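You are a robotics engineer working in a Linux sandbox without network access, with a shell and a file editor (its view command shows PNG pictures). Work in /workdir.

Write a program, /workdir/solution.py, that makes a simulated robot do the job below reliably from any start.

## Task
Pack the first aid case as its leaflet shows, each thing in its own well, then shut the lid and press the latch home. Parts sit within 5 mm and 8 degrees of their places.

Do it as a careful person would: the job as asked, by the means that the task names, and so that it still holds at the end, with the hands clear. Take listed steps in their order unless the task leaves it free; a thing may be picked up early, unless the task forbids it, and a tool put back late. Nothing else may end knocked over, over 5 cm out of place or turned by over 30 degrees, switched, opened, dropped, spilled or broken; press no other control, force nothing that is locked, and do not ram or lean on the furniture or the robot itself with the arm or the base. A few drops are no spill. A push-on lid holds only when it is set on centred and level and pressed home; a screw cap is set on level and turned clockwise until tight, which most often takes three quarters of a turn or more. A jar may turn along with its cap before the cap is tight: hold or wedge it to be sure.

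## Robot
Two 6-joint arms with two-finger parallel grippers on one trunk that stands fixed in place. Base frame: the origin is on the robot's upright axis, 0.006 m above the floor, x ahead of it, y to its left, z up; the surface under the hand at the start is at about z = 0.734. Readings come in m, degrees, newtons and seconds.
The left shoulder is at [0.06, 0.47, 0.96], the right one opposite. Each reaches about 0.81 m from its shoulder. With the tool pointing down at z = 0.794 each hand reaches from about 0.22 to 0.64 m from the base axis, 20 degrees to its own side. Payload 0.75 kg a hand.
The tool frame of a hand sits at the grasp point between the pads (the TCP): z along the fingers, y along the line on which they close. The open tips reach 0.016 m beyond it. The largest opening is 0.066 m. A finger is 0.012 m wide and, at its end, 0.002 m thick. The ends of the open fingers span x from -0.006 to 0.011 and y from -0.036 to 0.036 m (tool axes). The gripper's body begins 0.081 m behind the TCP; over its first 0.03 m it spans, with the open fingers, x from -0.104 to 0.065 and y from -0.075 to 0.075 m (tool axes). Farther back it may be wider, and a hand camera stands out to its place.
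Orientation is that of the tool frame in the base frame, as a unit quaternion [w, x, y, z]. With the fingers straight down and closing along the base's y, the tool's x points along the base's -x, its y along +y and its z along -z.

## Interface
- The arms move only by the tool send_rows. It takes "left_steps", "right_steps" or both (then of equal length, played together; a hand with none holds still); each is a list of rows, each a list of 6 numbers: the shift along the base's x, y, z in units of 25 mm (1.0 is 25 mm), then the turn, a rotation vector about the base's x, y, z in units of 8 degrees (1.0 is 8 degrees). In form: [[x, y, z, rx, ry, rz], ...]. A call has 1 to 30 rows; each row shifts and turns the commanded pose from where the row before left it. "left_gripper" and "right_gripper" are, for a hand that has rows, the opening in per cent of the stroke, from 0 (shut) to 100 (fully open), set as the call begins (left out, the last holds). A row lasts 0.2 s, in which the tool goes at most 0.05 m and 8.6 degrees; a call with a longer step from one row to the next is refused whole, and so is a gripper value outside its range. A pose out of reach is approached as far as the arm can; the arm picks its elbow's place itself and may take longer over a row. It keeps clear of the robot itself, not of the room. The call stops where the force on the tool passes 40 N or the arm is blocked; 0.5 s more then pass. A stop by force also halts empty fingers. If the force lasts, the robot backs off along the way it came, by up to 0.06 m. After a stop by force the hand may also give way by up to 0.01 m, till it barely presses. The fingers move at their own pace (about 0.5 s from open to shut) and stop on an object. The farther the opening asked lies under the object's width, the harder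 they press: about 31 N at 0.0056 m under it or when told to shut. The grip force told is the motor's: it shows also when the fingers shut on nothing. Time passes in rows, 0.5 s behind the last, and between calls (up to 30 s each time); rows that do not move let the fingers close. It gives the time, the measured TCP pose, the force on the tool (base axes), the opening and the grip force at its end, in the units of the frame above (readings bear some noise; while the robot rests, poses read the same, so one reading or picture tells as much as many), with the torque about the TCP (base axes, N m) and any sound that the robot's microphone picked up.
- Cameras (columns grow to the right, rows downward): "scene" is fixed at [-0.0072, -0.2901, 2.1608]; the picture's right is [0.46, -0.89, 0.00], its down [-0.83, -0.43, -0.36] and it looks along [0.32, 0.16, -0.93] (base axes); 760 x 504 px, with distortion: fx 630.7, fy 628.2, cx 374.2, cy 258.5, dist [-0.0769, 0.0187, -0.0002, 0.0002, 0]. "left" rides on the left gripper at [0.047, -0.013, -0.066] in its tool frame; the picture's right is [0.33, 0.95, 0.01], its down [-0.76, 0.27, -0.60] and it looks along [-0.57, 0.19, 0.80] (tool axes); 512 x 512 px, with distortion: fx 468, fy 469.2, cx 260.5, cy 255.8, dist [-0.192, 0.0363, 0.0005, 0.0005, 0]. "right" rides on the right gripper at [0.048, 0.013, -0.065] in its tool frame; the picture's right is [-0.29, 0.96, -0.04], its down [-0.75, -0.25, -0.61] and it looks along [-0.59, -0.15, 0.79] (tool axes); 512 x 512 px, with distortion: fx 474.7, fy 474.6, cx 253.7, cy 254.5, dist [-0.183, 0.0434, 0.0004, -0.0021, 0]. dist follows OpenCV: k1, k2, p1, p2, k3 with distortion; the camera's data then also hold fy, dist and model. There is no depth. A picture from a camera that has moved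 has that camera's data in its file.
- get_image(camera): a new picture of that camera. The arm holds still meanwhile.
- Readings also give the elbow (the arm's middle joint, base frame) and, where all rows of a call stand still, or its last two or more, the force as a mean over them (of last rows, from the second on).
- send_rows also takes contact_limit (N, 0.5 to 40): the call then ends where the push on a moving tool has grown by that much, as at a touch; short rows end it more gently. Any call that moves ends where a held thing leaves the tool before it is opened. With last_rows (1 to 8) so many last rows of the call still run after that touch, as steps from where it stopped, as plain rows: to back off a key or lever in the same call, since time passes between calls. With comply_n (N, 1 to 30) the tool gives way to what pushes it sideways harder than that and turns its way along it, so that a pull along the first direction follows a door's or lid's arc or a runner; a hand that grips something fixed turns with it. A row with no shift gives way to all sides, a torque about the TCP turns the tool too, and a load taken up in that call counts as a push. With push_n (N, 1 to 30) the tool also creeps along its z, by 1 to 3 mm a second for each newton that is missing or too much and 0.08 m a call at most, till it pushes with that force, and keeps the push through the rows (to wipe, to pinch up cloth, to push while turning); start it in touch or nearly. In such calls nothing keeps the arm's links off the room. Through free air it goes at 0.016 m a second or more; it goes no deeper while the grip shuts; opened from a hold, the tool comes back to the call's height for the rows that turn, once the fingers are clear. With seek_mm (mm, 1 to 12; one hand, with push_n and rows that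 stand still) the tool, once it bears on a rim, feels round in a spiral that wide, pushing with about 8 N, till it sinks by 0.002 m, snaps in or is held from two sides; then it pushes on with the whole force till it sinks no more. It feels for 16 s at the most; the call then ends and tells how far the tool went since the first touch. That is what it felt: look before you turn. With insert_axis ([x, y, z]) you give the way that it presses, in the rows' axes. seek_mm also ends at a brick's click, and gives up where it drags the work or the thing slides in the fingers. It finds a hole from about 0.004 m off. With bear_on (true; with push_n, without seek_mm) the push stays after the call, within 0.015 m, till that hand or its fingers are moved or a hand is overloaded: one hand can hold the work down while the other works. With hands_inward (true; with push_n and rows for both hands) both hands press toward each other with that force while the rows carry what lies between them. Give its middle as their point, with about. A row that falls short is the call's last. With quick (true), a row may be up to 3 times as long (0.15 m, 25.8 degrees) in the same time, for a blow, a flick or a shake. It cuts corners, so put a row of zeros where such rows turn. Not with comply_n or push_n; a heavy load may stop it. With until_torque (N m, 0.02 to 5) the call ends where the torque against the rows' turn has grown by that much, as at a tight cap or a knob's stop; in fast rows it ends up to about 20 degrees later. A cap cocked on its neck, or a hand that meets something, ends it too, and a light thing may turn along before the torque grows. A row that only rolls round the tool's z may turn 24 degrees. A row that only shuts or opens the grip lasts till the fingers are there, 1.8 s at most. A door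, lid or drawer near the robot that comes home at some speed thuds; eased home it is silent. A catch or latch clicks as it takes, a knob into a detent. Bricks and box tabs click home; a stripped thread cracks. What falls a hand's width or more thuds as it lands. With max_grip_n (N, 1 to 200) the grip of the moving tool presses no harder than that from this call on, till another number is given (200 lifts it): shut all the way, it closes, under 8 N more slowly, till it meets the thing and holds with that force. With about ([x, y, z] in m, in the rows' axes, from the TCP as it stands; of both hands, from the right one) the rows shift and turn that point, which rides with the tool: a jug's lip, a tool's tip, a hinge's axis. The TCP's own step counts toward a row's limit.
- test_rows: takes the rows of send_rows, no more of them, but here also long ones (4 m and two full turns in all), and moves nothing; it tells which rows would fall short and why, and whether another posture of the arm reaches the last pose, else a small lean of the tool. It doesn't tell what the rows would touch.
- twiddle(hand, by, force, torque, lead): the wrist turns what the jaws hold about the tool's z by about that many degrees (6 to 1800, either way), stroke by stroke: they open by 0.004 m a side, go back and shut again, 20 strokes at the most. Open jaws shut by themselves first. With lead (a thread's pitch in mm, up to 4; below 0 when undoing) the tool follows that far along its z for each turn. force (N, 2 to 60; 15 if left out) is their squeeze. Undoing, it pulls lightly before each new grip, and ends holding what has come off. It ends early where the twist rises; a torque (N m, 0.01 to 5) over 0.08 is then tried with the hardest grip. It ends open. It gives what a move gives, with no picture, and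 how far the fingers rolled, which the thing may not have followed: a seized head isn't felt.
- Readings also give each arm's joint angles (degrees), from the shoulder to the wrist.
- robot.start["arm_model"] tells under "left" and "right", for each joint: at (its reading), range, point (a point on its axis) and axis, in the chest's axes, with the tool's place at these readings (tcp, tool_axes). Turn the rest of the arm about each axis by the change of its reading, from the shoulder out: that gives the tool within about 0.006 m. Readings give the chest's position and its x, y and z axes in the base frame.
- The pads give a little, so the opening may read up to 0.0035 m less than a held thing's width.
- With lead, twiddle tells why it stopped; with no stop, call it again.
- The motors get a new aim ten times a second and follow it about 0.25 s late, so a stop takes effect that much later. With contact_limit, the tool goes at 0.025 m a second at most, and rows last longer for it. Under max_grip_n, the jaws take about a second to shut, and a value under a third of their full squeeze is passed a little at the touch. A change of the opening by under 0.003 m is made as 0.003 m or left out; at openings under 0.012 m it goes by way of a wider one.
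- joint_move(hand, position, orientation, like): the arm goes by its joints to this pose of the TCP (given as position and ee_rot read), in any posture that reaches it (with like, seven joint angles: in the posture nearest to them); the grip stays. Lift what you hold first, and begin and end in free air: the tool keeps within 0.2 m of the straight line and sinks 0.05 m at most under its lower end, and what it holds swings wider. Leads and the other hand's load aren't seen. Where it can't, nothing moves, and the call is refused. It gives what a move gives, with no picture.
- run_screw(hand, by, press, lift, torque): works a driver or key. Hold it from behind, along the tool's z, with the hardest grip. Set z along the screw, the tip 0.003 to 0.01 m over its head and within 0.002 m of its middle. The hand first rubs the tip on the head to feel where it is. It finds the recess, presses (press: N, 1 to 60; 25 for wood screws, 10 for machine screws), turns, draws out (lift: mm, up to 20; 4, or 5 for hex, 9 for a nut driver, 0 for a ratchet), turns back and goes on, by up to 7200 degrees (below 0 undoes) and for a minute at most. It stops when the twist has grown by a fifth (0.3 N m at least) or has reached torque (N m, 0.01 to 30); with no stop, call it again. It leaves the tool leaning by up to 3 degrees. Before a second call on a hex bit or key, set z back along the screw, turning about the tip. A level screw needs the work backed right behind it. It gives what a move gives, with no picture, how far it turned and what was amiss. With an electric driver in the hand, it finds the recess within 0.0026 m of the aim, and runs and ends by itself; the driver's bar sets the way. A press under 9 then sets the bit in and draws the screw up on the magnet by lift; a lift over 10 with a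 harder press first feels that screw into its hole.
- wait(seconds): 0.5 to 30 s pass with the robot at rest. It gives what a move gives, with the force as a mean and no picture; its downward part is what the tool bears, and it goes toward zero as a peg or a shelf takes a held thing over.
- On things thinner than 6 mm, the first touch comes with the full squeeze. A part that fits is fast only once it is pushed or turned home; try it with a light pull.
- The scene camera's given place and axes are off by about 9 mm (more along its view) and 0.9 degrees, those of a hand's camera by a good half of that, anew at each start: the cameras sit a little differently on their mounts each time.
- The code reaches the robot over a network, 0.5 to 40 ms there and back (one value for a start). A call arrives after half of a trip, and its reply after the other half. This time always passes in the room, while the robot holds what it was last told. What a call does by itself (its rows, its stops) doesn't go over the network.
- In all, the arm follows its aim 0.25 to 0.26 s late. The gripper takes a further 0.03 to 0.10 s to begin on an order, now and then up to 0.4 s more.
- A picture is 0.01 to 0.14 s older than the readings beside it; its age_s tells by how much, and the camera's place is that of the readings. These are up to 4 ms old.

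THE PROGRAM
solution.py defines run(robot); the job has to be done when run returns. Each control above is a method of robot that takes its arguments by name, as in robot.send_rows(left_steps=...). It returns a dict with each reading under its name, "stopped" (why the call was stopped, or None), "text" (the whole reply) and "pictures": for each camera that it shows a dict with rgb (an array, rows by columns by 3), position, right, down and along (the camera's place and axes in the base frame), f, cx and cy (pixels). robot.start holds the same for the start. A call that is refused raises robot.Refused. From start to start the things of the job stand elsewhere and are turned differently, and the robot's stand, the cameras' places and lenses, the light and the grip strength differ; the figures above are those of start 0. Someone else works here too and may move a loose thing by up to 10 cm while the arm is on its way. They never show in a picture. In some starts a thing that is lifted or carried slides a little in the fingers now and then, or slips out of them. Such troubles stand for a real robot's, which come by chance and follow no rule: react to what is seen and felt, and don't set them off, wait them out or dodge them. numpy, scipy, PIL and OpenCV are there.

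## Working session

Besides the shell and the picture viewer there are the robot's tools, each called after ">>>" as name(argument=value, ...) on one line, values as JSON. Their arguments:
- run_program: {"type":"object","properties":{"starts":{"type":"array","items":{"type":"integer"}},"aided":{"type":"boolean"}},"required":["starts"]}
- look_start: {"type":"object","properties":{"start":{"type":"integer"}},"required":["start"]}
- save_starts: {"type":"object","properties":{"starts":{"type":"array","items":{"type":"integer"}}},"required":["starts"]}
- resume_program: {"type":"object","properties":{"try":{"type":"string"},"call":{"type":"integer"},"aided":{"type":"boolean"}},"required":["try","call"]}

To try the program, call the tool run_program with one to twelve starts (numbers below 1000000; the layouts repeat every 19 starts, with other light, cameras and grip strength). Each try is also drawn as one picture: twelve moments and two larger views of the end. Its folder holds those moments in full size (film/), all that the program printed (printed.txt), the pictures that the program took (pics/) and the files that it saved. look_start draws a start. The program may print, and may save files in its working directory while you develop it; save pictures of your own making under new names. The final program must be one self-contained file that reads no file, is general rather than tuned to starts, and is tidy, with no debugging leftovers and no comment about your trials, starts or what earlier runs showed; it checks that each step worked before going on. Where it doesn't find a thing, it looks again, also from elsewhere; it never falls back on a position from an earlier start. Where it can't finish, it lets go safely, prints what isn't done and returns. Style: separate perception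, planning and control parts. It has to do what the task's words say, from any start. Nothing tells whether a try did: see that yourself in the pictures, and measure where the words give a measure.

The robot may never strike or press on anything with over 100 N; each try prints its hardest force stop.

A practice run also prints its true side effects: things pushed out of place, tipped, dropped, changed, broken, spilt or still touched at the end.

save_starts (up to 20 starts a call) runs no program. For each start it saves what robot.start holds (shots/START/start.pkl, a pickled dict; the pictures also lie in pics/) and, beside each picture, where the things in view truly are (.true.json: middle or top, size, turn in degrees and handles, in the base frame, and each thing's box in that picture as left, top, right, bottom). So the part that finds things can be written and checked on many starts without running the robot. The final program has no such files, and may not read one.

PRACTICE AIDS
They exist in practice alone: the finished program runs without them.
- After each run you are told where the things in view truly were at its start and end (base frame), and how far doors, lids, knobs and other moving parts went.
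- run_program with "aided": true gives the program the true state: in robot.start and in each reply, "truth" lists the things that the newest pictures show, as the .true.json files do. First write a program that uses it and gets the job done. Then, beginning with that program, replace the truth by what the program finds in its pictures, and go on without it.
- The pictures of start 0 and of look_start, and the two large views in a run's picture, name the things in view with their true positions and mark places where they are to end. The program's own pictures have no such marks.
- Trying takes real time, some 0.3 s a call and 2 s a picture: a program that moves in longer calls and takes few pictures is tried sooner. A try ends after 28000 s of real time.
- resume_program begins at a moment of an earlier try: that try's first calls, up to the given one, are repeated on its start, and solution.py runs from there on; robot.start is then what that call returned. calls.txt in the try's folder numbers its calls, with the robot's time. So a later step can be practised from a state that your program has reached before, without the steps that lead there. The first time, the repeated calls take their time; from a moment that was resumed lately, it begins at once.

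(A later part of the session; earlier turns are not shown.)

```bash
cd /workdir && cat src/30_edges.py src/35_world.py src/40_find.py
```

```text
# ==================================================================================================
# Perception
# ==================================================================================================


def chroma(rgb):
    """Red and blue against green, as logarithms: nearly the same in light and shade."""
    log = np.log(np.asarray(rgb, np.float32) + 15)
    return np.stack([log[..., 0] - log[..., 1], log[..., 2] - log[..., 1]], -1)


def tint_distance(seen, wanted):
    """How far a chroma lies from the wanted one, which shade and glare may have paled."""
    part = np.clip((seen * wanted).sum(-1) / ((wanted ** 2).sum(-1) + 1e-6), 0.5, 1.25)
    return np.linalg.norm(seen - part[..., None] * wanted, axis=-1)


class Picture:
    """A camera picture freed of its distortion."""

    def __init__(self, data):
        height, width = data["rgb"].shape[:2]
        margin = 24
        self.size = np.array([width, height]) + 2 * margin
        self.focal = float(data["f"])
        self.centre = np.array([data["cx"], data["cy"]]) + margin
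        lens = np.array([[data["f"], 0, data["cx"]], [0, data.get("fy", data["f"]), data["cy"]], [0, 0, 1]])
        ideal = np.array([[self.focal, 0, self.centre[0]], [0, self.focal, self.centre[1]], [0, 0, 1]])
        u, v = cv2.initUndistortRectifyMap(lens, np.array(data.get("dist", np.zeros(5)), float), None,
                                           ideal, tuple(self.size), cv2.CV_32FC1)
        self.raw = cv2.remap(np.ascontiguousarray(data["rgb"]), u, v, cv2.INTER_CUBIC,
                             borderMode=cv2.BORDER_REPLICATE)
        self.valid = (u > 1) & (u < width - 2) & (v > 1) & (v < height - 2)
        self.gain = np.ones(3, np.float32)
        self._smooth = None

    @property
    def rgb(self):
        if self._smooth is None:
            self._smooth = cv2.GaussianBlur(self.raw.astype(np.float32), (0, 0), 0.6)
        return self._smooth

    def project(self, points):
        return points[..., :2] / np.maximum(points[..., 2:], 1e-4) * self.focal + self.centre

    def rays(self, pixels):
        flat = (pixels - self.centre) / self.focal
        return np.concatenate([flat, np.ones_like(flat[..., :1])], -1)

    def shows(self, pixels):
        index = np.clip(np.round(pixels), 0, self.size - 1).astype(int)
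        inside = np.all((pixels > 0) & (pixels < self.size - 1), -1)
        return inside & self.valid[index[..., 1], index[..., 0]]

    def fingers(self, mount, opening, margin):
        """Where the fingers come in the picture, widened by `margin` pixels."""
        mask = np.zeros(self.valid.shape, np.uint8)
        for side in (-1, 1):
            points = carry(inverse(mount), finger_points(side, opening, np.arange(16, -60, -4)).reshape(-1, 3))
            outline = cv2.convexHull(self.project(points[points[:, 2] > 0.012]).astype(np.int32))
            cv2.fillConvexPoly(mask, outline, 1)
            cv2.polylines(mask, [outline], True, 1, 2 * margin)
        return mask > 0

    def hide_fingers(self, mount, opening):
        dark = (self.rgb.max(-1) < 62) & (np.ptp(self.rgb, axis=-1) < 14) & self.fingers(mount, opening, 30)
        dark = cv2.morphologyEx(dark.astype(np.uint8), cv2.MORPH_OPEN, np.ones((5, 5)))
        self.valid &= cv2.dilate(dark, np.ones((9, 9))) == 0

    def colours(self, pixels):
        return self.gain * cv2.remap(self.rgb, pixels.astype(np.float32), None, cv2.INTER_LINEAR,
                                     borderMode=cv2.BORDER_REPLICATE)


def trace(solids, rays, up):
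    """Depth, shaded colour and owner of what each ray meets among (shape, pose in the camera)."""
    depth, owner = np.full(len(rays), np.inf), np.full(len(rays), -1)
    colour = np.tile(np.array(TABLE, float), (len(rays), 1))
    directions = unit(rays)
    for number, (shape, pose) in enumerate(solids):
        middle = pose[:3, :3] @ shape.middle + pose[:3, 3]
        near = np.flatnonzero(middle @ middle - (directions @ middle) ** 2 < shape.reach ** 2)
        t, normal, paint = shape.cast(inverse(pose)[:3, 3], rays[near] @ pose[:3, :3])
        first = t < depth[near]
        light = 0.45 + 0.55 * np.clip(normal[first] @ (up @ pose[:3, :3]), 0, 1)
        depth[near[first]], owner[near[first]] = t[first], number
        colour[near[first]] = paint[first] * light[:, None]
    return depth, colour, owner


class EdgeMatch:
    """The visible edges of one shape, each with the picture's edges that it might belong to.

    A step is a small motion of the shape in its own frame; `spread` is a square root of the
    covariance that is believed for it.
    """

    CANDIDATES = 8

    def __init__(self, picture, shape, pose, others, up, spread, most):
        edges = shape.edges_from(inverse(pose)[:3, 3])
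        points = carry(pose, edges[:, :3])
        keep = np.flatnonzero((points[:, 2] > 0.015) & picture.shows(picture.project(points)))
        keep = thin_out(keep, 3 * most)
        solids = [(shape, pose)] + others
        depth = trace(solids, points[keep] / points[keep, 2:], up)[0]
        keep = thin_out(keep[depth > points[keep, 2] - 1.5 * MM], most)
        self.count = len(keep)
        if self.count < 8:
            return
        local, points, tangent = edges[keep, :3], points[keep], edges[keep, 3:] @ pose[:3, :3].T
        self.index, self.pixels = keep, picture.project(points)
        along = unit(picture.project(points + 1e-4 * tangent) - self.pixels)
        self.normals = np.c_[-along[:, 1], along[:, 0]]
        self.zoom = picture.focal / points[:, 2]
        slope = np.c_[self.normals, -(self.normals * points[:, :2]).sum(1) / points[:, 2]]
        slope = self.zoom[:, None] * slope @ pose[:3, :3]
        self.jacobian = np.c_[slope, np.cross(local, slope)]
        self.doubt = np.sqrt(np.mean(np.sum((self.jacobian @ spread) ** 2, 1)))
        self.range = int(np.clip(3.5 * self.doubt + 5, 7, 110))
        sides = [trace(solids, picture.rays(self.pixels + k * 1.2 * self.normals), up) for k in (-1, 1)]
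        self._search(picture, along, sides)

    def _search(self, picture, along, sides):
        offsets = np.arange(-self.range - 2, self.range + 3)
        track = self.pixels[:, None] + offsets[:, None] * self.normals[:, None]
        strips = [picture.colours(track + k * 2.0 * along[:, None]) for k in (-1, 0, 1)]
        strip = sum(strips) / 3
        across = np.linalg.norm(strip[:, 2:] - strip[:, :-2], axis=-1)
        lengthwise = np.linalg.norm(strips[2] - strips[0], axis=-1)[:, 2:-2] / 2
        before, peak, after = across[:, :-2], across[:, 1:-1], across[:, 2:]
        seen = strip[:, :-4], strip[:, 4:]
        contrast = peak / (3 + 0.02 * (seen[0] + seen[1]).mean(-1))
        quality = (peak > before) * (peak >= after) * picture.shows(track[:, 2:-2])
        quality = quality * contrast ** 2 / (contrast ** 2 + 1) * peak ** 2 / (peak ** 2 + 6 * lengthwise ** 2 + 1)
        for colour, (_, wanted, owner) in zip(seen, sides):
            tint = chroma(wanted)[:, None]
            miss = tint_distance(chroma(colour), tint) / (0.14 + 0.2 * np.linalg.norm(tint, axis=-1))
            floor = np.where(owner == 0, 0.15, 0.6)[:, None]
            quality = quality * (floor + (1 - floor) * np.exp(-0.5 * miss ** 2))
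        step = np.log((sides[1][1] + 15) / (sides[0][1] + 15))
        agreement = (unit(np.log((seen[1] + 15) / (seen[0] + 15))) * unit(step)[:, None]).sum(-1)
        trust = np.clip(np.linalg.norm(step, axis=-1), 0, np.where((sides[0][2] == 0) & (sides[1][2] == 0), 0.9, 0.6))
        quality = quality * (1 - trust[:, None] * np.clip(0.8 - agreement, 0, 1))
        place = offsets[2:-2] + np.clip(0.5 * (after - before) / (2 * peak - before - after + 1e-6), -0.5, 0.5)
        best = np.argsort(-quality, 1)[:, :self.CANDIDATES]
        self.place, self.quality = np.take_along_axis(place, best, 1), np.take_along_axis(quality, best, 1)

    def _support(self, moved, width):
        return self.quality * np.exp(-0.5 * ((self.place - moved[..., None]) / width) ** 2)

    def explore(self, mean, spread, random):
        """The step that fits best, by a random search that narrows down from the belief."""
        effect, start = self.jacobian @ spread, self.jacobian @ mean
        grid = np.arange(-self.range - 3, self.range + 3.01, 0.5)
        rows = np.arange(self.count) * len(grid)
        guesses = random.normal(size=(2500 if self.doubt > 6 else 600, 6)) * 1.2
        width, jitter = max(1.2, 0.22 * self.doubt), 0.35
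        inner = np.linalg.cholesky(np.linalg.inv(effect.T @ effect / self.count / max(self.doubt / 2, 1) ** 2 + np.eye(6)))
        for _ in range(7):
            table = self._support(np.tile(grid[:, None], self.count), width).max(-1).T
            table[:, [0, -1]] = 0
            cell = np.clip(np.round((guesses @ effect.T + start - grid[0]) * 2), 0, len(grid) - 1)
            score = table.ravel()[cell.astype(int) + rows].mean(1) - 0.002 * (guesses ** 2).sum(1)
            elite = guesses[np.argsort(-score)[:25]]
            guesses = np.vstack([elite, np.repeat(elite, 16, 0) + jitter * random.normal(size=(400, 6)) @ inner.T])
            width, jitter = max(1.2, 0.68 * width), 0.72 * jitter
        return mean + spread @ elite[0]

    def refine(self, step, mean, spread):
        """Least squares from `step` on; leaves the measurement in `normal`, `pull` and `score`."""
        noise = np.hypot(0.6, 0.2 * MM * self.zoom)
        for widen in (3.0, 3.0, 2.2, 2.2, 1.6, 1.6, 1.6):
            support = self._support(self.jacobian @ step, widen * noise[:, None])
            self.target = self.place[np.arange(self.count), support.argmax(1)]
            self.weight = support.max(1)
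            weighted = self.jacobian.T * self.weight / noise ** 2 * min(1.0, 70 / self.count)
            self.normal, self.pull = weighted @ self.jacobian, weighted @ self.target
            step = mean + spread @ np.linalg.solve(spread.T @ self.normal @ spread + np.eye(6),
                                                   spread.T @ (self.pull - self.normal @ mean))
        self.score = self.weight.mean()
        return step


def thin_out(items, most):
    return items[np.linspace(0, len(items) - 1, most).astype(int)] if len(items) > most else items


def fit_pose(picture, shape, believed, spread, others, up):
    """Fits a shape to a picture; gives None where too little of it is in view."""
    random, pose = np.random.default_rng(0), believed
    for stage in range(4):
        mean = to_step(inverse(pose) @ believed)
        narrow = (1.0, 0.25, 0.0, 0.0)[stage]
        match = EdgeMatch(picture, shape, pose, others, up, spread * narrow, 250 if narrow else 600)
        if match.count < 8:
            return None
        step = np.zeros(6)
        if match.doubt > 1.0:
            step = match.explore(mean * (stage == 0), spread * narrow, random)
        step = match.refine(step, mean, spread)
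        if stage < 3:
            pose = pose @ to_pose(step)
    match.about, match.pose = pose, pose @ to_pose(step)
    match.surprise = np.linalg.norm(np.linalg.solve(spread, step - mean))
    return match


@dataclass(eq=False)
class Thing:
    kind: Kind
    slot: slice  # its six numbers in the world's state
    holder: object = None  # None on the table, else a hand or another thing
    anchor: np.ndarray = None  # pose in the holder, before the state's correction
    seat: Seat = None  # set once it is packed


@dataclass
class Stance:
    """What an arm reads: joint angles, the way each joint last moved, the gripper's opening."""
    q: np.ndarray
    sense: np.ndarray
    opening: float


@dataclass
class View:
    hand: str
    picture: Picture
    stances: dict


ARM_DOUBT = np.r_[np.array([1.5, 0.8, 0.8, 3.2, 1.5, 3.2]) * DEG,  # zero error of each joint
                  np.array([0.05, 0.05, 0.07, 0.15, 0.08, 0.15]) * DEG,  # its play
                  np.array([0.05, 0.05, 0.07, 0.12, 0.12, 0.15]) * DEG,  # its error of the moment
                  [4 * MM] * 3, [0.4 * DEG] * 3]  # the camera on its mount
ZERO, PLAY, DRIFT, MOUNT = ({hand: slice(24 * h + 6 * k, 24 * h + 6 * k + 6) for h, hand in enumerate(HANDS)}
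                            for k in range(4))
HEIGHT, SCALE = 48, 49


def doubt(x, y, z, about_x, about_y, about_z):
    return np.array([x * MM, y * MM, z * MM, about_x * DEG, about_y * DEG, about_z * DEG])


def read_tool(reply, hand):
    pose = shift(*reply[f"{hand}_position"])
    pose[:3, :3] = Rotation.from_quat(np.roll(reply[f"{hand}_ee_rot"], -1)).as_matrix()
    return pose


def read_camera(picture):
    pose = shift(*picture["position"])
    pose[:3, :3] = Rotation.from_matrix(np.array([picture[k] for k in ("right", "down", "along")]).T).as_matrix()
    return pose


def read_joints(reply, hand):
    """From the tool's pose, which is read more finely than the angles are."""
    return solve_joints(hand, read_tool(reply, hand))


class World:
    """A Kalman filter over the errors of arms and cameras, the table and the poses of all things."""

    def __init__(self, start):
        self.mounts = {hand: inverse(read_tool(start, hand)) @ read_camera(start["pictures"][hand]) for hand in HANDS}
        self.stances = {hand: Stance(read_joints(start, hand), np.zeros(6), start[f"{hand}_width"]) for hand in HANDS}
        self.lenses = {hand: Picture(start["pictures"][hand]) for hand in HANDS}
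        for hand, lens in self.lenses.items():
            border = cv2.erode(lens.valid.astype(np.uint8), np.ones((41, 41)), borderValue=0)
            lens.valid = (border > 0) & ~lens.fingers(self.mounts[hand], STROKE, 20)
        self.state = np.r_[np.zeros(48), 0.738, 0.98]
        self.covariance = np.diag(np.r_[ARM_DOUBT, ARM_DOUBT, 0.012, 0.04] ** 2)
        self.things = []
        self.lid, self.latch = 110 * DEG, 70 * DEG
        self.walls = []  # poses whose x points from the wall's face into it

    @property
    def table(self):
        return self.state[HEIGHT]

    @property
    def scale(self):
        return self.state[SCALE]

    def all(self, kind):
        return [thing for thing in self.things if thing.kind is kind]

    def first(self, kind):
        return next(iter(self.all(kind)), None)

    def zero(self, hand):
        return self.state[ZERO[hand]]

    def joints(self, hand, state=None, stances=None):
        state, stance = self.state if state is None else state, (stances or self.stances)[hand]
        return stance.q + state[..., ZERO[hand]] - stance.sense * state[..., PLAY[hand]] + state[..., DRIFT[hand]]

    def tool(self, hand, state=None, stances=None):
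        return tool_pose(hand, self.joints(hand, state, stances))

    def mount(self, hand, state=None):
        return self.mounts[hand] @ to_pose((self.state if state is None else state)[..., MOUNT[hand]])

    def camera(self, view, state=None):
        return self.tool(view.hand, state, view.stances) @ self.mount(view.hand, state)

    def pose(self, thing, state=None, stances=None):
        state = self.state if state is None else state
        frame, stretch = self._holder_frame(thing.holder, state, stances)
        place = shift(*np.moveaxis(thing.anchor[:3, 3] * stretch, -1, 0))
        return frame @ place @ to_pose(state[..., thing.slot]) @ scaled(thing.anchor, 0)

    def _holder_frame(self, holder, state, stances):
        """The holder's pose, and how an offset from it grows with the size of the things."""
        growth = state[..., SCALE, None] - 1
        if holder is None:
            return shift(z=state[..., HEIGHT]), 1 + growth * Z
        if holder in HANDS:
            return self.tool(holder, state, stances), 1 + 0 * growth
        return self.pose(holder, state, stances), 1 + growth

    def within(self, kind, pose):
        """A pose in the model of the case or the tray, taken to the base frame."""
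        return self.pose(self.first(kind)) @ scaled(pose, self.scale)

    def add(self, kind, pose, spread, holder=None):
        count = len(self.state)
        thing = Thing(kind, slice(count, count + 6))
        self.state, self.covariance = np.pad(self.state, (0, 6)), np.pad(self.covariance, (0, 6))
        self.things.append(thing)
        self.put(thing, pose, spread, holder)
        return thing

    def put(self, thing, pose, spread, holder=None):
        """Believe afresh that the thing is at this pose; `spread` is along the holder's axes."""
        frame, stretch = self._holder_frame(holder, self.state, None)
        thing.holder, thing.anchor = holder, inverse(frame) @ pose
        thing.anchor[:3, 3] /= stretch
        self._fade(thing.slot, 0.0, spread)

    def loosen(self, thing, spread):
        self.covariance[thing.slot, thing.slot] += np.diag(spread ** 2)

    def _fade(self, slot, kept, spread):
        self.state[slot] *= kept
        self.covariance[slot] *= kept
        self.covariance[:, slot] *= kept
        self.covariance[slot, slot] += np.diag((1 - kept ** 2) * spread ** 2)

    def move(self, hand, q, opening):
        """Take in new readings of an arm."""
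        before = self.stances[hand]
        change = q - before.q
        self.stances = {**self.stances, hand: Stance(q, np.clip(before.sense + change / (0.2 * DEG), -1, 1), opening)}
        self.forget_drift(hand, np.exp(-np.linalg.norm(change) / (25 * DEG)))

    def forget_drift(self, hand, kept=0.0):
        self._fade(DRIFT[hand], kept, ARM_DOUBT[12:18])

    def seen_from(self, view, thing, state=None):
        """The thing's pose in the camera, in the units of its model."""
        state = self.state if state is None else state
        return scaled(inverse(self.camera(view, state)) @ self.pose(thing, state, view.stances), 1 / state[..., SCALE])

    def _linearise(self, view, thing, about, state):
        nudged = state + 1e-5 * np.eye(len(state) + 1)[:, 1:]
        steps = to_step(inverse(about) @ self.seen_from(view, thing, nudged))
        return steps[0], (steps[1:] - steps[0]).T / 1e-5

    def match(self, view, thing):
        """Fit the thing's model to the picture, within what is believed of its pose."""
        believed = self.seen_from(view, thing)
        slope = self._linearise(view, thing, believed, self.state)[1]
        spread = np.linalg.cholesky(slope @ self.covariance @ slope.T + np.diag(MODEL_DOUBT ** 2))
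        others = [(other.kind.shape, self.seen_from(view, other)) for other in self.things if other is not thing]
        return fit_pose(view.picture, thing.kind.shape, believed, spread, others, self.camera(view)[2, :3])

    def absorb(self, view, thing, match):
        """Correct the state by a match."""
        damping = np.linalg.inv(np.eye(6) + match.normal * MODEL_DOUBT ** 2)
        normal, pull, state = damping @ match.normal, damping @ match.pull, self.state
        for _ in range(3):
            step, slope = self._linearise(view, thing, match.about, state)
            lever = self.covariance @ slope.T
            gain = lever @ np.linalg.inv(np.eye(6) + normal @ slope @ lever)
            state = self.state + gain @ (pull - normal @ (step + slope @ (self.state - state)))
        shrink = gain @ normal @ lever.T
        self.state, self.covariance = state, self.covariance - (shrink + shrink.T) / 2


MODEL_DOUBT = doubt(0.25, 0.25, 0.25, 0.08, 0.08, 0.08)


class Eyes:
    """Takes pictures with the hands' cameras and balances their colours on the table top."""

    def __init__(self, robot, world):
        self.robot, self.world = robot, world
        self.tints = {hand: np.zeros((100, 100)) for hand in HANDS}
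        self.gains = {hand: np.ones(3, np.float32) for hand in HANDS}

    def take(self, hand):
        world = self.world
        picture = Picture(self.robot.get_image(camera=hand)["pictures"][hand])
        picture.hide_fingers(world.mount(hand), world.stances[hand].opening)
        picture.gain = self.gains[hand]
        view = View(hand, picture, world.stances)
        if world.camera(view)[2, 3] > world.table + 0.33:
            self._balance(view)
        return view

    def _balance(self, view):
        picture, camera = view.picture, self.world.camera(view)
        pixels = np.argwhere(picture.valid[::8, ::8])[:, ::-1] * 8
        spots = on_plane(camera, picture.rays(pixels), self.world.table)
        solids = [(thing.kind.shape, self.world.seen_from(view, thing)) for thing in self.world.things]
        bare = trace(solids, picture.rays(pixels), Z)[2] < 0
        u, v = pixels[bare & (np.abs(spots[:, 0] - 0.43) < 0.17) & (np.abs(spots[:, 1]) < 0.5)].T
        self.tints[view.hand] += np.histogram2d(*chroma(cv2.blur(picture.rgb, (7, 7))[v, u]).T, 100, [(-0.6, 0.4)] * 2)[0]
        counts = cv2.GaussianBlur(self.tints[view.hand], (0, 0), 2.5)
        if counts.sum() > 300:
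            tint = np.array(np.unravel_index(counts.argmax(), counts.shape)) / 100 - 0.595
            self.gains[view.hand][[0, 2]] = np.exp(1.1 * (chroma(TABLE) - tint))


def on_plane(camera, rays, height):
    """Where a camera's rays meet a level plane."""
    rays = rays @ camera[:3, :3].T
    return camera[:3, 3] + rays * (height - camera[2, 3]) / np.minimum(rays[..., 2:], -1e-3)
```

```bash
cd /workdir && cat src/50_plan.py src/60_control.py
```

```text
# ==================================================================================================
# Planning
# ==================================================================================================

FAR = 0.022  # clearances beyond this count as all the same
BIG = 3000
FLAT, UPRIGHT = Shape().block((-BIG, BIG), (-BIG, BIG), (-BIG, 0)), Shape().block((0, BIG), (-BIG, BIG), (-BIG, BIG))
STAND = Shape().block((-400, 185), (-600, 600), (0, 835)).block((-60, 60), (-60, 60), (0, 2200))
PALM_SPHERES = spheres_in(PALM, 11 * MM) + [0, 0, 0, 2 * MM]
LIMB_SPHERES = {link: spheres_in(shape, 40 * MM) for link, shape in LIMBS.items()}


def lid_pose(angle):
    return HINGE @ turn(0, -np.asarray(angle))


def latch_pose(lid, latch):
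    return lid_pose(lid) @ LATCH_PIVOT @ turn(0, -np.asarray(latch))


class Body:
    """An arm, with what it holds, as small clusters of spheres on its links."""

    SIZE = 24

    def __init__(self, world, hand, opening, load=None):
        fingers = [finger_points(side, opening, np.arange(16, -73, -4.4)) for side in (-1, 1)]
        lens = np.r_[world.mount(hand)[:3, 3] + [3 * MM, 0, -13 * MM], 21 * MM]
        groups = [(5, np.pad(np.reshape(fingers, (-1, 3)), ((0, 0), (0, 1)))),
                  (5, np.vstack([PALM_SPHERES, lens])), *LIMB_SPHERES.items()]
        if load is not None:
            groups.append((5, np.pad(load, ((0, 0), (0, 1)))))
        clusters = [(link, cluster) for link, spheres in groups for cluster in self._split(spheres)]
        self.hand, self.links = hand, np.array([link for link, _ in clusters])
        self.spheres = np.array([cluster for _, cluster in clusters], np.float32)
        centres = self.spheres[..., :3]
        self.middles = (centres.max(1) + centres.min(1)) / 2
        self.reaches = (np.linalg.norm(centres - self.middles[:, None], axis=-1) + self.spheres[..., 3]).max(1)

    def _split(self, spheres):
        if len(spheres) <= self.SIZE:
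            return [np.resize(spheres, (self.SIZE, 4))]
        order = np.argsort(spheres[:, np.ptp(spheres[:, :3], axis=0).argmax()])
        return [cluster for half in np.array_split(spheres[order], 2) for cluster in self._split(half)]


class Obstacles:
    """Everything that one arm has to keep clear of, except the things in `without`."""

    def __init__(self, world, hand, without=(), lid=True):
        placed = [(thing.kind.shape, world.pose(thing), world.scale) for thing in world.things if thing not in without]
        placed += [(FLAT, shift(z=world.table), 1), (STAND, np.eye(4), 1)] + [(UPRIGHT, wall, 1) for wall in world.walls]
        if lid and world.first(CASE):
            placed += [(LID, world.within(CASE, lid_pose(world.lid)), world.scale),
                       (LATCH, world.within(CASE, latch_pose(world.lid, world.latch)), world.scale)]
        other = HANDS[hand == "left"]
        frames = link_frames(other, world.joints(other))
        placed += [(shape, frames[link], 1) for link, shape in {**LIMBS, 5: HAND}.items()]
        self.to_local = np.concatenate([inverse(pose @ shift(*shape.blocks[:, :3].T * scale))
                                        for shape, pose, scale in placed]).astype(np.float32)
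        self.sizes = np.vstack([shape.blocks[:, 3:] * scale for shape, _, scale in placed]).astype(np.float32)

    def distances(self, points):
        """From each point to each block."""
        local = points.astype(np.float32) @ self.to_local[:, :3, :3].reshape(-1, 3).T
        return block_distance(local.reshape(points.shape[:-1] + (-1, 3)) + self.to_local[:, :3, 3], self.sizes)

    def clearance(self, body, q):
        """The body's least distance from the obstacles, for each row of joint angles."""
        result = np.full(len(q), FAR)
        for first in range(0, len(q), 150):
            frames = link_frames(body.hand, q[first:first + 150]).astype(np.float32)[:, body.links]
            rough = self.distances(carry(frames, body.middles[:, None])[:, :, 0]) - body.reaches[:, None]
            row, cluster, block = np.nonzero(rough < FAR)
            spheres = body.spheres[cluster]
            local = carry(self.to_local[block] @ frames[row, cluster], spheres[..., :3])
            gaps = block_distance(local, self.sizes[block, None]) - spheres[..., 3]
            np.minimum.at(result, first + row, gaps.min(1, initial=FAR))
        return result


HAND = Shape().block((-106, 75), (-76, 76), (-215, -60)).block((-30, 33), (-62, 62), (-60, 16))


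@dataclass
class Transfer:
    """One pick and place: which hand, how it holds the thing, and the tool's poses at both ends."""
    hand: str
    grasp: np.ndarray
    width: float
    pick: np.ndarray
    place: np.ndarray
    final: bool
    cost: float


class Planner:
    def __init__(self, world):
        self.world = world
        self.random = np.random.default_rng(0)

    def strain(self, hand, q):
        """How close joint angles come to the ends of their ranges; infinite beyond them."""
        read = q - self.world.zero(hand)
        slack = np.minimum(read - LOWEST, HIGHEST - read) / (np.array([3, 3, 9, 3, 6, 3]) * DEG)
        return np.where(slack.min(-1) > 0, 2 * np.exp(-np.maximum(slack, 0)).sum(-1), np.inf)

    def rate(self, hand, thing, grasps, poses, costs, play, rise, budget=2500):
        """Cost and tool pose, as arrays [pose, grasp], of holding the thing at each of the poses.

        The fingers need `play` to open, and the tool must be able to rise by `rise`.
        """
        tools = (poses[:, None] @ thing.kind.symmetry)[:, None] @ grasps.poses[None, :, None]
        cost = np.full(tools.shape[:3], np.inf)
        index = np.nonzero((tools[..., 2, 2] < -0.05) & (np.abs(tools[..., 2, 1]) < 0.4))
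        tool = tools[index]
        q, raised = solve_joints(hand, tool), solve_joints(hand, shift(z=rise) @ tool)
        glance = np.arccos(-(tool[:, 2, :3] @ self.world.mount(hand)[:3, 2]))
        rough = (np.maximum(self.strain(hand, q), self.strain(hand, raised)) + costs[index[0]]
                 + 10 * tool[:, 2, 1] ** 2 + (1 + tool[:, 2, 2]) + 0.8 * glance ** 2)
        rough[np.abs(raised - q).max(1) > 60 * DEG] = np.inf
        chosen = np.flatnonzero(np.isfinite(rough))
        obstacles = Obstacles(self.world, hand, [thing])
        for width in np.unique(grasps.widths):
            part = chosen[grasps.widths[index[1][chosen]] == width]
            gap = obstacles.clearance(Body(self.world, hand, min(width * self.world.scale + play, STROKE)), q[part])
            cost[tuple(axis[part] for axis in index)] = np.where(gap > 0, rough[part] + 8 * np.exp(-np.abs(gap) / 0.003), np.inf)
        best = cost.argmin(2)[..., None]
        return np.take_along_axis(cost, best, 2)[..., 0], np.take_along_axis(tools, best[..., None, None], 2)[:, :, 0]

    def line(self, hand, start, end):
        """Joint angles along a straight way of the tool."""
        step = to_step(inverse(start) @ end)
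        count = 2 + int(max(np.linalg.norm(step[:3]) / 0.012, np.linalg.norm(step[3:]) / (5 * DEG)))
        return solve_joints(hand, start @ to_pose(np.linspace(0, 1, count)[:, None] * step))

    def way_out(self, body, obstacles, tool, least=0.03):
        """A tool pose in open space with a clear straight way to this one, or None."""
        ways = [carry(turn(2, a * DEG) @ turn(1, b * DEG), Z[None])[0] for b in (12, 30, 55) for a in range(0, 360, 45)]
        ways = np.array([Z, -tool[:3, 2], unit(Z - tool[:3, 2])] + ways)
        lengths = np.r_[4:20:4, 20:131:10] * MM
        poses = shift(*np.moveaxis(ways[:, None] * lengths[:, None], -1, 0)) @ tool
        q = solve_joints(body.hand, poses)
        gap = obstacles.clearance(body, q.reshape(-1, 6)).reshape(q.shape[:2])
        jump = np.abs(q - solve_joints(body.hand, tool)).max(-1) > 70 * DEG
        risk = np.where(jump | (gap < -MM), np.inf, np.exp(-np.maximum(gap, -MM) / 0.003))
        cost = (np.cumsum(risk, 1) + 0.1 * np.maximum.accumulate(self.strain(body.hand, q), 1) + lengths
                + 0.3 * (1 - ways[:, 2:]) + 100 * np.maximum(0.016 - gap, 0))
        cost[(lengths < least) | (gap < 0.007)] = np.inf
        return poses[np.unravel_index(cost.argmin(), cost.shape)] if np.isfinite(cost.min()) else None

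    def route(self, body, obstacles, start, end):
        """Postures to go through from one to another, straight in joint space; None if none."""
        at_ends = obstacles.clearance(body, np.array([start, end]))

        def clear(a, b):
            way = np.linspace(a, b, 3 + int(travel(a, b) / 0.02))
            needed = [gap - 2 * MM + 0.1 * travel(way, q) for gap, q in zip(at_ends, (start, end))]
            return np.all(obstacles.clearance(body, way) >= np.minimum(np.minimum(*needed), 0.018))

        if clear(start, end):
            return [end]
        part = self.random.choice([0, 0, 0.25, 0.5, 0.75, 1, 1], (500, 1))
        size = self.random.uniform(0.1, 1, (500, 1)) * DEG
        vias = start + part * (end - start) + size * self.random.normal([0, -25, 5, 0, 0, 0], [15, 15, 22, 15, 20, 15], (500, 6))
        vias = vias[np.isfinite(self.strain(body.hand, vias))]
        vias = vias[obstacles.clearance(body, vias) >= 0.02]
        firsts, lasts = [], []
        for via in vias[np.argsort(travel(vias, start) + travel(vias, end))][:160]:
            first, last = clear(start, via), clear(via, end)
            if first and last:
                return [via, end]
            firsts, lasts = firsts + [via] * int(first), lasts + [via] * int(last)
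            if min(len(firsts), len(lasts)) >= 25:
                break
        pairs = sorted(itertools.product(firsts, lasts), key=lambda p: travel(start, p[0]) + travel(*p) + travel(p[1], end))
        return next(([a, b, end] for a, b in pairs[::1 + len(pairs) // 150] if clear(a, b)), None)

    def viewpoints(self, hand, points, weights, distance, near, effort=0.25, slant=(0, 50)):
        """Postures from which the hand's camera sees the most of the weighted points, best first."""
        world, count = self.world, 4000
        lens = world.lenses[hand]
        aims = points[self.random.choice(len(points), (count, 3), p=weights / weights.sum())].mean(1)
        angles = self.random.uniform([-180, slant[0], -180], [180, slant[1], 180], (count, 3)).T * DEG
        cameras = (shift(*aims.T) @ turn(2, angles[0]) @ turn(1, angles[1]) @ turn(2, angles[2])
                   @ shift(z=distance * self.random.uniform(0.85, 1.5, count)) @ DOWN @ turn(0, -7 * DEG))
        q = solve_joints(hand, cameras @ inverse(world.mount(hand)))
        keep = self.strain(hand, q) < 1.5
        q, cameras = q[keep], cameras[keep]
        local = carry(inverse(cameras), points)
        sharpness = np.minimum(distance / np.linalg.norm(local, axis=-1), 1)
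        seen = weights / weights.sum() * sharpness * lens.shows(lens.project(local)) * (local[..., 2] > 0.08)
        loss = effort * sum(travel(q, other) for other in near) + 0.3 * (1 + cameras[:, 2, 2])
        order = np.argsort(loss - seen.sum(1))[:400]
        body = Body(world, hand, STROKE)
        order = order[Obstacles(world, hand).clearance(body, q[order]) >= 0.02][:30]
        solids = [(thing.kind.shape, world.pose(thing)) for thing in world.things]
        for k in order:
            inside = [(shape, scaled(inverse(cameras[k]) @ pose, 1 / world.scale)) for shape, pose in solids]
            seen[k] *= trace(inside, local[k] / local[k, :, 2:], Z)[0] * world.scale > local[k, :, 2] - 3 * MM
        order = order[np.argsort(loss[order] - seen[order].sum(1))]
        return [(q[k], seen[k].sum()) for k in order]


def travel(a, b):
    """Roughly how far the farthest-moving part of an arm goes between two postures."""
    return np.linalg.norm((a - b) * [0.6, 0.6, 0.42, 0.2, 0.22, 0.11], axis=-1)


# ==================================================================================================
# Control
# ==================================================================================================

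SAG = np.array([0, 0.18, 0.04, 0.6, 0.3, 0]) * DEG  # for each N m of weight
FRICTION = np.array([0.16, 1.08, 0.3, 0.14, 0.18, 0.17]) * DEG


class Setback(Exception):
    """A step did not go as planned; the job takes stock and tries again."""


class Arm:
    """Moves one arm along joint paths, leading it by what its weight and friction will take."""

    def __init__(self, robot, world, hand):
        self.robot, self.world, self.hand = robot, world, hand
        self.reply = robot.start
        self.lead = np.zeros(6)
        self.command = self._command(world.stances[hand].q, self.lead)
        self.learning = 1.0

    def _command(self, q, lead):
        return tool_pose(self.hand, q - SAG * weight_torques(self.hand, q) + FRICTION * lead)

    def _send(self, poses, **options):
        poses = np.concatenate([[self.command], poses])
        moves = np.diff(poses[:, :3, 3], axis=0) / 0.025
        turns = to_step(poses[1:] @ inverse(poses[:-1]))[:, 3:] / (8 * DEG)
        rows = np.c_[moves, turns].tolist()
        for first in range(0, len(rows), 30):
            self.reply = self.robot.send_rows(**{f"{self.hand}_steps": rows[first:first + 30]}, **options)
            for hand in HANDS:
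                self.world.move(hand, read_joints(self.reply, hand), self.reply[f"{hand}_width"])
            if self.reply["stopped"]:
                self.command, self.learning = read_tool(self.reply, self.hand), 1.0
                raise Setback(self.reply["stopped"])
        self.command = poses[-1]

    def follow(self, legs, pace=0.04, free=True, **options):
        """Go along legs (arrays of true joint angles), easing in and out of each."""
        rows, here = [], self.world.stances[self.hand].q
        state = self.world.state
        for leg in legs:
            way = np.vstack([here, leg - self.world.zero(self.hand) - state[DRIFT[self.hand]]])
            way[1:] += np.clip((way[1:] - here) / (0.2 * DEG) + self.world.stances[self.hand].sense, -1, 1) * state[PLAY[self.hand]]
            rows += self._rows(way, pace)
            here = way[-1]
        self._send(self._limit([self.command] + rows), **options)
        miss = read_tool(self.reply, self.hand)[:3, 3] - tool_pose(self.hand, here)[:3, 3]
        if free and np.linalg.norm(miss) < (0.03 if self.learning > 0.4 else 0.008):
            twist = to_step(inverse(tool_pose(self.hand, here)) @ read_tool(self.reply, self.hand)) * [0, 0, 0, 1, 1, 1]
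            self.command = shift(*self.learning * miss) @ self.command @ to_pose(self.learning * twist)
            self.learning = max(0.25, self.learning / (1 + self.learning))

    def _rows(self, way, pace):
        tools = tool_pose(self.hand, way)
        turning = np.linalg.norm(to_step(inverse(tools[:-1]) @ tools[1:])[:, 3:], axis=1)
        marks = np.r_[0, np.cumsum(np.maximum(travel(way[1:], way[:-1]) / pace, turning / (7 * DEG)) + 1e-6)]
        count = int(marks[-1]) + 3
        speed = np.minimum(np.minimum(np.arange(1, count + 1) / 2, np.arange(count, 0, -1) / 3), 1)
        at = np.r_[0, np.cumsum(speed)] / speed.sum() * marks[-1]
        q = np.stack([np.interp(at, marks, column) for column in way.T], 1)
        leads = []
        for change in np.diff(q, axis=0):
            self.lead = np.clip(0.5 * self.lead + change * count / (0.08 * DEG), -1, 1)
            leads.append(self.lead)
        return list(self._command(q, np.array(leads[:1] + leads)))

    @staticmethod
    def _limit(poses):
        """The poses after the first, with more put in wherever a row would be too long."""
        result = []
        for a, b in zip(poses, poses[1:]):
            step = to_step(inverse(a) @ b)
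            count = 1 + int(max(np.linalg.norm(step[:3]) / 0.049, np.linalg.norm(step[3:]) / (8.4 * DEG)))
            result += list(a @ to_pose(np.arange(1, count + 1)[:, None] / count * step))
        return result

    def grip(self, opening, squeeze=None):
        options = {f"{self.hand}_gripper": float(np.clip(100 * opening / STROKE, 0, 100))}
        if squeeze:
            options["max_grip_n"] = squeeze
        self._send([self.command], **options)
        return self.reply[f"{self.hand}_width"]
```

```bash
cd /workdir && cat dev/lib.py dev/data.py dev/rec.py dev/exp_common.py dev/ba.py; cat solution.py; ls tmp | head -80
```

```text
import sys,os,pickle,time,json,glob,functools
os.environ['OMP_NUM_THREADS']=os.environ['OPENBLAS_NUM_THREADS']='1'
for _f in sorted(glob.glob('/workdir/src/*.py')): exec(compile(open(_f).read(),_f,'exec'))
np.set_printoptions(suppress=True,linewidth=200,precision=3)
SC=[1.0339,1.0125,0.9924,0.969,0.973,0.9887,0.9441,0.9869,0.939,0.9576,1.0191,0.9761,0.9829,0.9842,0.9451,0.9663,0.9483,0.971,0.9623]
exec(open('/workdir/dev/data.py').read())
exec(open('/workdir/dev/rec.py').read())
import glob
def all_pics(pats=('runs/005_*','runs/006_*','runs/004_*')):
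    for pat in pats:
        for d in sorted(glob.glob('/workdir/'+pat)):
            s=int(d.split('start')[-1]); st,log=pickle.load(open(d+'/log.pkl','rb'))
            for i,l in enumerate(log):
                if l['kind']=='pic' and l['h']!='scene': yield s,i,st,l
def truth_pose(t):
    if 'corners' in t:
        c=np.array(t['corners']); e=[c[1]-c[0]+c[2]-c[3],c[2]-c[1]+c[3]-c[0]]; a=max(e,key=np.linalg.norm); L=np.linalg.norm(a)/2
        return shift(*t['centre'])@turn(2,heading(a))@turn(1,np.pi/2)@shift(0,0,-L/2)
    return shift(t['centre'][0],t['centre'][1],t['foot_top_z'][0])@turn(2,t['yaw']*DEG)
import functools
@functools.cache
def truths(s):
    T={}
    for c in('scene','left','right'):
        for t in json.load(open(f'/workdir/shots/{s%19}/pics/000_{c}.true.json'))['things']: T[t['name'],tuple(t['centre'])]=t
    return list(T.values())
KINDS={k.name:k for k in (CASE,TRAY,POT,REEL,WHITE_CARTON,PURPLE_CARTON,YELLOW_CARTON,SALINE,ANTISEPTIC,LONG_BANDAGE,SHORT_BANDAGE)}
def item_pose(t,s):
    k=KINDS[t['name']]
    if 'corners' in t:
        c=np.array(t['corners']); a=max([c[1]-c[0]+c[2]-c[3],c[2]-c[1]+c[3]-c[0]],key=np.linalg.norm)
        return shift(*t['centre'])@turn(2,heading(a))@turn(1,np.pi/2)
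    return truth_pose(t)@scaled(k.rests[0],SC[s%19])
def campose(c):
    T=np.eye(4); T[:3,:3]=Rotation.from_matrix(np.array([c['right'],c['down'],c['along']]).T).as_matrix(); T[:3,3]=c['position']; return T
def rpose(o,h):
    T=shift(*o[h+'_position']); T[:3,:3]=Rotation.from_quat(o[h+'_ee_rot'],scalar_first=True).as_matrix(); return T
def true_world(s):
    st=pickle.load(open(f'/workdir/shots/{s%19}/start.pkl','rb'))
    w=World(st); w.stances={h:Stance(np.radians([12,-25,85,0,110,0])*MIRROR[h],np.zeros(6),STROKE) for h in HANDS}
    T=truths(s); w.state[SCALE]=SC[s%19]; w.state[HEIGHT]=np.median([t['foot_top_z'][0] for t in T if 'foot_top_z' in t])
    for t in T:
        if t['name'] in KINDS: w.add(KINDS[t['name']],item_pose(t,s),doubt(1,1,.3,.3,.3,1))
    return w
class Recorder:
    """wraps the robot and logs every call (pictures as png bytes)"""
    def __init__(s,r):
        s.r=r; s.start=r.start; s.Refused=r.Refused; s.f=open('rec.pkl','wb'); s.n=0; pickle.dump(('start',{},s.pack(r.start)),s.f)
    def pack(s,o):
        o=dict(o); o['pictures']={c:{**p,'rgb':cv2.imencode('.png',p['rgb'],[cv2.IMWRITE_PNG_COMPRESSION,1])[1]} for c,p in (o.get('pictures') or {}).items()}; return o
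    def note(s,name,data): pickle.dump(('note',name,data),s.f); s.f.flush()
    def __getattr__(s,name):
        def call(**kw):
            o=getattr(s.r,name)(**kw); s.n+=1; pickle.dump((name,kw,s.pack(o)),s.f); s.f.flush(); return o
        return call
def records(d):
    f=open(f'/workdir/runs/{d}/rec.pkl','rb')
    while True:
        try: n,kw,o=pickle.load(f)
        except EOFError: return
        if n!='note':
            for p in o['pictures'].values(): p['rgb']=cv2.imdecode(p['rgb'],1)
        yield n,kw,o
def replay(d):
    """yields (world, view, note) with things started from the truth"""
    lay=int(d.split('start')[1])%19
    class R:
        def get_image(s,camera): return s.o
    r=R()
    for n,kw,o in records(d):
        if n=='start':
            w=World(o); E=Eyes(r,w); T=truths(lay); w.state[SCALE]=SC[lay]; w.covariance[SCALE,SCALE]=1e-8; w.state[HEIGHT]=np.median([t['foot_top_z'][0] for t in T if 'foot_top_z' in t])
            for t in T:
                if t['name'] in KINDS: w.add(KINDS[t['name']],item_pose(t,lay),doubt(.5,.5,3 if t['name']==CASE.name else .3,.1,.1,1))
        elif n=='get_image': r.o=o; v=E.take(kw['camera'])
        elif n=='note': yield w,v,o
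        elif 'left_position' in o:
            for h in HANDS: w.move(h,read_joints(o,h),o[h+'_width'])
class Exp:
    def __init__(s,robot):
        s.r=Recorder(robot); s.w=w=World(robot.start); s.P=Planner(w); s.E=Eyes(s.r,w); s.A={h:Arm(s.r,w,h) for h in HANDS}
        T=robot.start['truth']; t=[t for t in T if t['name']==CASE.name][0]
        lay=min(range(19),key=lambda k:np.linalg.norm(np.subtract([u for u in truths(k) if u['name']==CASE.name][0]['centre'],t['centre'])))
        w.state[SCALE]=SC[lay]; w.state[HEIGHT]=t['foot_top_z'][0]; s.lay=lay
        dz=t['foot_top_z'][0]-[u for u in truths(lay) if u['name']==CASE.name][0]['foot_top_z'][0]
        for t in truths(lay):
            if t['name'] in KINDS: w.add(KINDS[t['name']],shift(z=dz)@item_pose(t,lay),doubt(1,1,1,.3,.3,2))
        w.walls=[shift(0,-.58,0)@turn(2,-np.pi/2),shift(.85,0,0)]
        for h in HANDS:
            T=w.tool(h); s.A[h].follow([s.P.line(h,T,shift(z=1.17-T[2,3])@T),np.radians([[14,-20,85,0,110,0]])*MIRROR[h]])
    def see(s,h,things,tag=''):
        v=s.E.take(h); w=s.w; out=[]
        for t in things:
            m=w.match(v,t)
            if m and m.score>.3 and m.count>60: w.absorb(v,t,m)
            out.append(m and (round(float(m.score),2),round(float(m.surprise),1)))
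        s.r.note('view',dict(tag=tag,cam=w.camera(v),state=w.state.copy(),out=out,poses=[(t.kind.name,w.seen_from(v,t)) for t in w.things])); return out
    def go(s,h,q,**kw):
        w=s.w; r=s.P.route(Body(w,h,w.stances[h].opening),Obstacles(w,h,**kw),w.joints(h),q)
        if r is None: return False
        s.A[h].follow([x[None] for x in r]); return True
    def line(s,h,T,**kw): s.A[h].follow([s.P.line(h,s.w.tool(h),T)[1:]],**kw)
    def park(s,h): return s.go(h,np.radians([14,-20,85,0,110,0])*MIRROR[h])
    def look(s,h,t,dist,near=None,effort=.25):
        w=s.w; pts=carry(w.pose(t),thin_out(t.kind.shape.edges[:,:3],60)*w.scale)
        for q,v in s.P.viewpoints(h,pts,np.ones(len(pts)),dist,[w.joints(h) if near is None else near],effort)[:4]:
            if s.go(h,q): return True
    def calibrate(s,h,n=5):
        c=s.w.first(CASE)
        for k in range(n):
            if s.look(h,c,.42-.03*k,np.radians([45,0,70,0,90,[0,140,70,-70,-140][k%5]])*MIRROR[h],.8): print(h,s.see(h,[c]),end='')
exec(open('/workdir/dev/lib.py').read())
def campose(c):
    T=np.eye(4); T[:3,:3]=Rotation.from_matrix(np.array([c['right'],c['down'],c['along']]).T).as_matrix(); T[:3,3]=c['position']; return T
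def load(starts,name,tag):
    V=[]
    for s in starts:
        st,log=pickle.load(open(f'/workdir/runs/005_start{s}/log.pkl','rb'))
        t=[t for t in st['truth'] if t['name']==name][0]
        B=shift(t['centre'][0],t['centre'][1],t['foot_top_z'][0])@turn(2,t['yaw']*DEG)
        for i,l in enumerate(log):
            if l.get('tag')==tag:
                T=scaled(inverse(campose(l['pic']))@B,1/SC[s%19]); V.append(dict(s=s,i=i,h=l['h'],pic=Picture(l['pic']),T0=T,T=T.copy(),B=B,cam=campose(l['pic']),o=l['o']))
    return V
def spread_cam(T,t,r):
    J=np.array([to_step(inverse(T)@to_pose(np.eye(6)[k]*1e-4)@T)/1e-4 for k in range(6)]).T
    return J*np.r_[[t]*3,[r]*3]
def draw(v,shape,z=2,others=[]):
    im=cv2.resize(v['pic'].raw[...,::-1],None,fx=z,fy=z,interpolation=cv2.INTER_CUBIC)
    m=EdgeMatch(v['pic'],shape,v['T'],others,v['T'][:3,2],np.zeros((6,6)),3000); m.refine(np.zeros(6),np.zeros(6),np.eye(6)*1e-9)
    for p,w in zip(m.pixels,m.weight): cv2.circle(im,tuple(int(x) for x in ((p+.5)*z-.5)*16),16,(0,int(255*min(1,w*2)),int(255*(1-min(1,w*2)))),-1,cv2.LINE_AA,4)
    return im
def ba(V,build,p,iters,wid):
    keys=list(p)
    for it in range(iters):
        sh=build(p); sk=[build({**p,k:p[k]+1e-5}) for k in keys]
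        H=np.eye(len(keys))*.5; g=np.zeros(len(keys)); keep=[]
        for v in V:
            m=EdgeMatch(v['pic'],sh,v['T'],[],v['T'][:3,2],np.zeros((6,6)),1200); v['pic']._smooth=None
            eye=inverse(v['T'])[:3,3]; e0=sh.edges_from(eye)
            Jp=[]
            for k in sk:
                e=k.edges_from(eye); Jp.append((((e-e0)[m.index,:3]/1e-5)*m.jacobian[:,:3]).sum(1) if len(e)==len(e0) else np.zeros(m.count))
            sup=m._support(np.zeros(m.count),wid[it]); tg=m.place[np.arange(m.count),sup.argmax(1)]; w=sup.max(1); v['score']=w.mean()
            J=np.c_[m.jacobian,np.array(Jp).T]; A=(J.T*w)@J; b=(J.T*w)@tg
            Ai=np.linalg.inv(A[:6,:6]+np.eye(6)*100); H+=A[6:,6:]-A[6:,:6]@Ai@A[:6,6:]; g+=b[6:]-A[6:,:6]@Ai@b[:6]; keep.append((Ai,A[:6,6:],b[:6]))
        d=np.linalg.solve(H,g)*1.3
        for v,(Ai,A,b) in zip(V,keep): v['T']=v['T']@to_pose(Ai@(b-A@d))
        p={k:p[k]+x for k,x in zip(keys,d)}; print(it,'%.3f %.2f'%(np.mean([v['score'] for v in V]),abs(d).max()),keys[abs(d).argmax()],end='; ')
    print('\n',{k:round(float(x),2) for k,x in p.items()}); return p
def initial(V,sh):
    t=time.time()
    for v in V:
        m=fit_pose(v['pic'],sh,v['T0'],spread_cam(v['T0'],.008,2.2*DEG),[],v['T0'][:3,2]); v['T']=m.pose; v['score']=m.score; v['N']=m.normal; v['pic']._smooth=None
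    print((time.time()-t)/len(V),np.array([v['score']*100 for v in V]).astype(int))
exec(open('/workdir/dev/lib.py').read()); exec(open('/workdir/dev/exp_common.py').read())
def run(robot):
    e=Exp(robot); w=e.w; P=e.P; rng=np.random.default_rng(0)
    LEAF=Kind('leaflet',Shape().box((590,900),(-900,-120),(0,300),WHITE).finish()); w.add(LEAF,shift(z=w.table),doubt(1,1,1,1,1,1))
    c=w.first(CASE); marks=[t for t in w.things if t.kind in(CASE,TRAY,WHITE_CARTON,YELLOW_CARTON,PURPLE_CARTON)]
    for h in HANDS:
        e.calibrate(h,10)
        for t in w.things:
            p=w.pose(t)[:3,3]
            if t.kind not in(POT,SALINE,ANTISEPTIC) or (p[1]>0)!=(h=='left'): continue
            for k in range(4):
                near=w.joints(h)+rng.normal(size=6)*[0,0,0,.8,.6,1.5]
                pts=carry(w.pose(t),thin_out(t.kind.shape.edges[:,:3],60)*w.scale)
                for q,v in P.viewpoints(h,pts,np.ones(len(pts)),.17,[near],.4,(55,75))[:4]:
                    if e.go(h,q): e.see(h,marks,t.kind.name); break
        e.park(h)
    for h,o in (HANDS,HANDS[::-1]):
        for roll in range(-165,166,22):
            e.go(h,np.radians([56,5,70,0,25 if roll%2 else 50,roll])*MIRROR[h])
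            pts=carry(w.tool(h),np.array([[0,-.04,0.01],[0,.04,.01],[0,.06,-.07],[0,-.06,-.07],[0,0,-.03]]))
            for q,v in P.viewpoints(o,pts,np.ones(len(pts)),.2,[w.joints(o)],.3,(0,50))[:4]:
                if e.go(o,q): e.see(o,marks,'hand'); break
            e.line(o,w.tool(o)@shift(z=-.07))
        e.park(o); e.park(h)
a.py
b.py
c.py
case.json
hand.pkl
lid.pkl
m0.png
m1.png
m2.png
m3.png
m4.png
o1
o2
poses.pkl
servo.pkl
survey.txt
v.png
w.png
```

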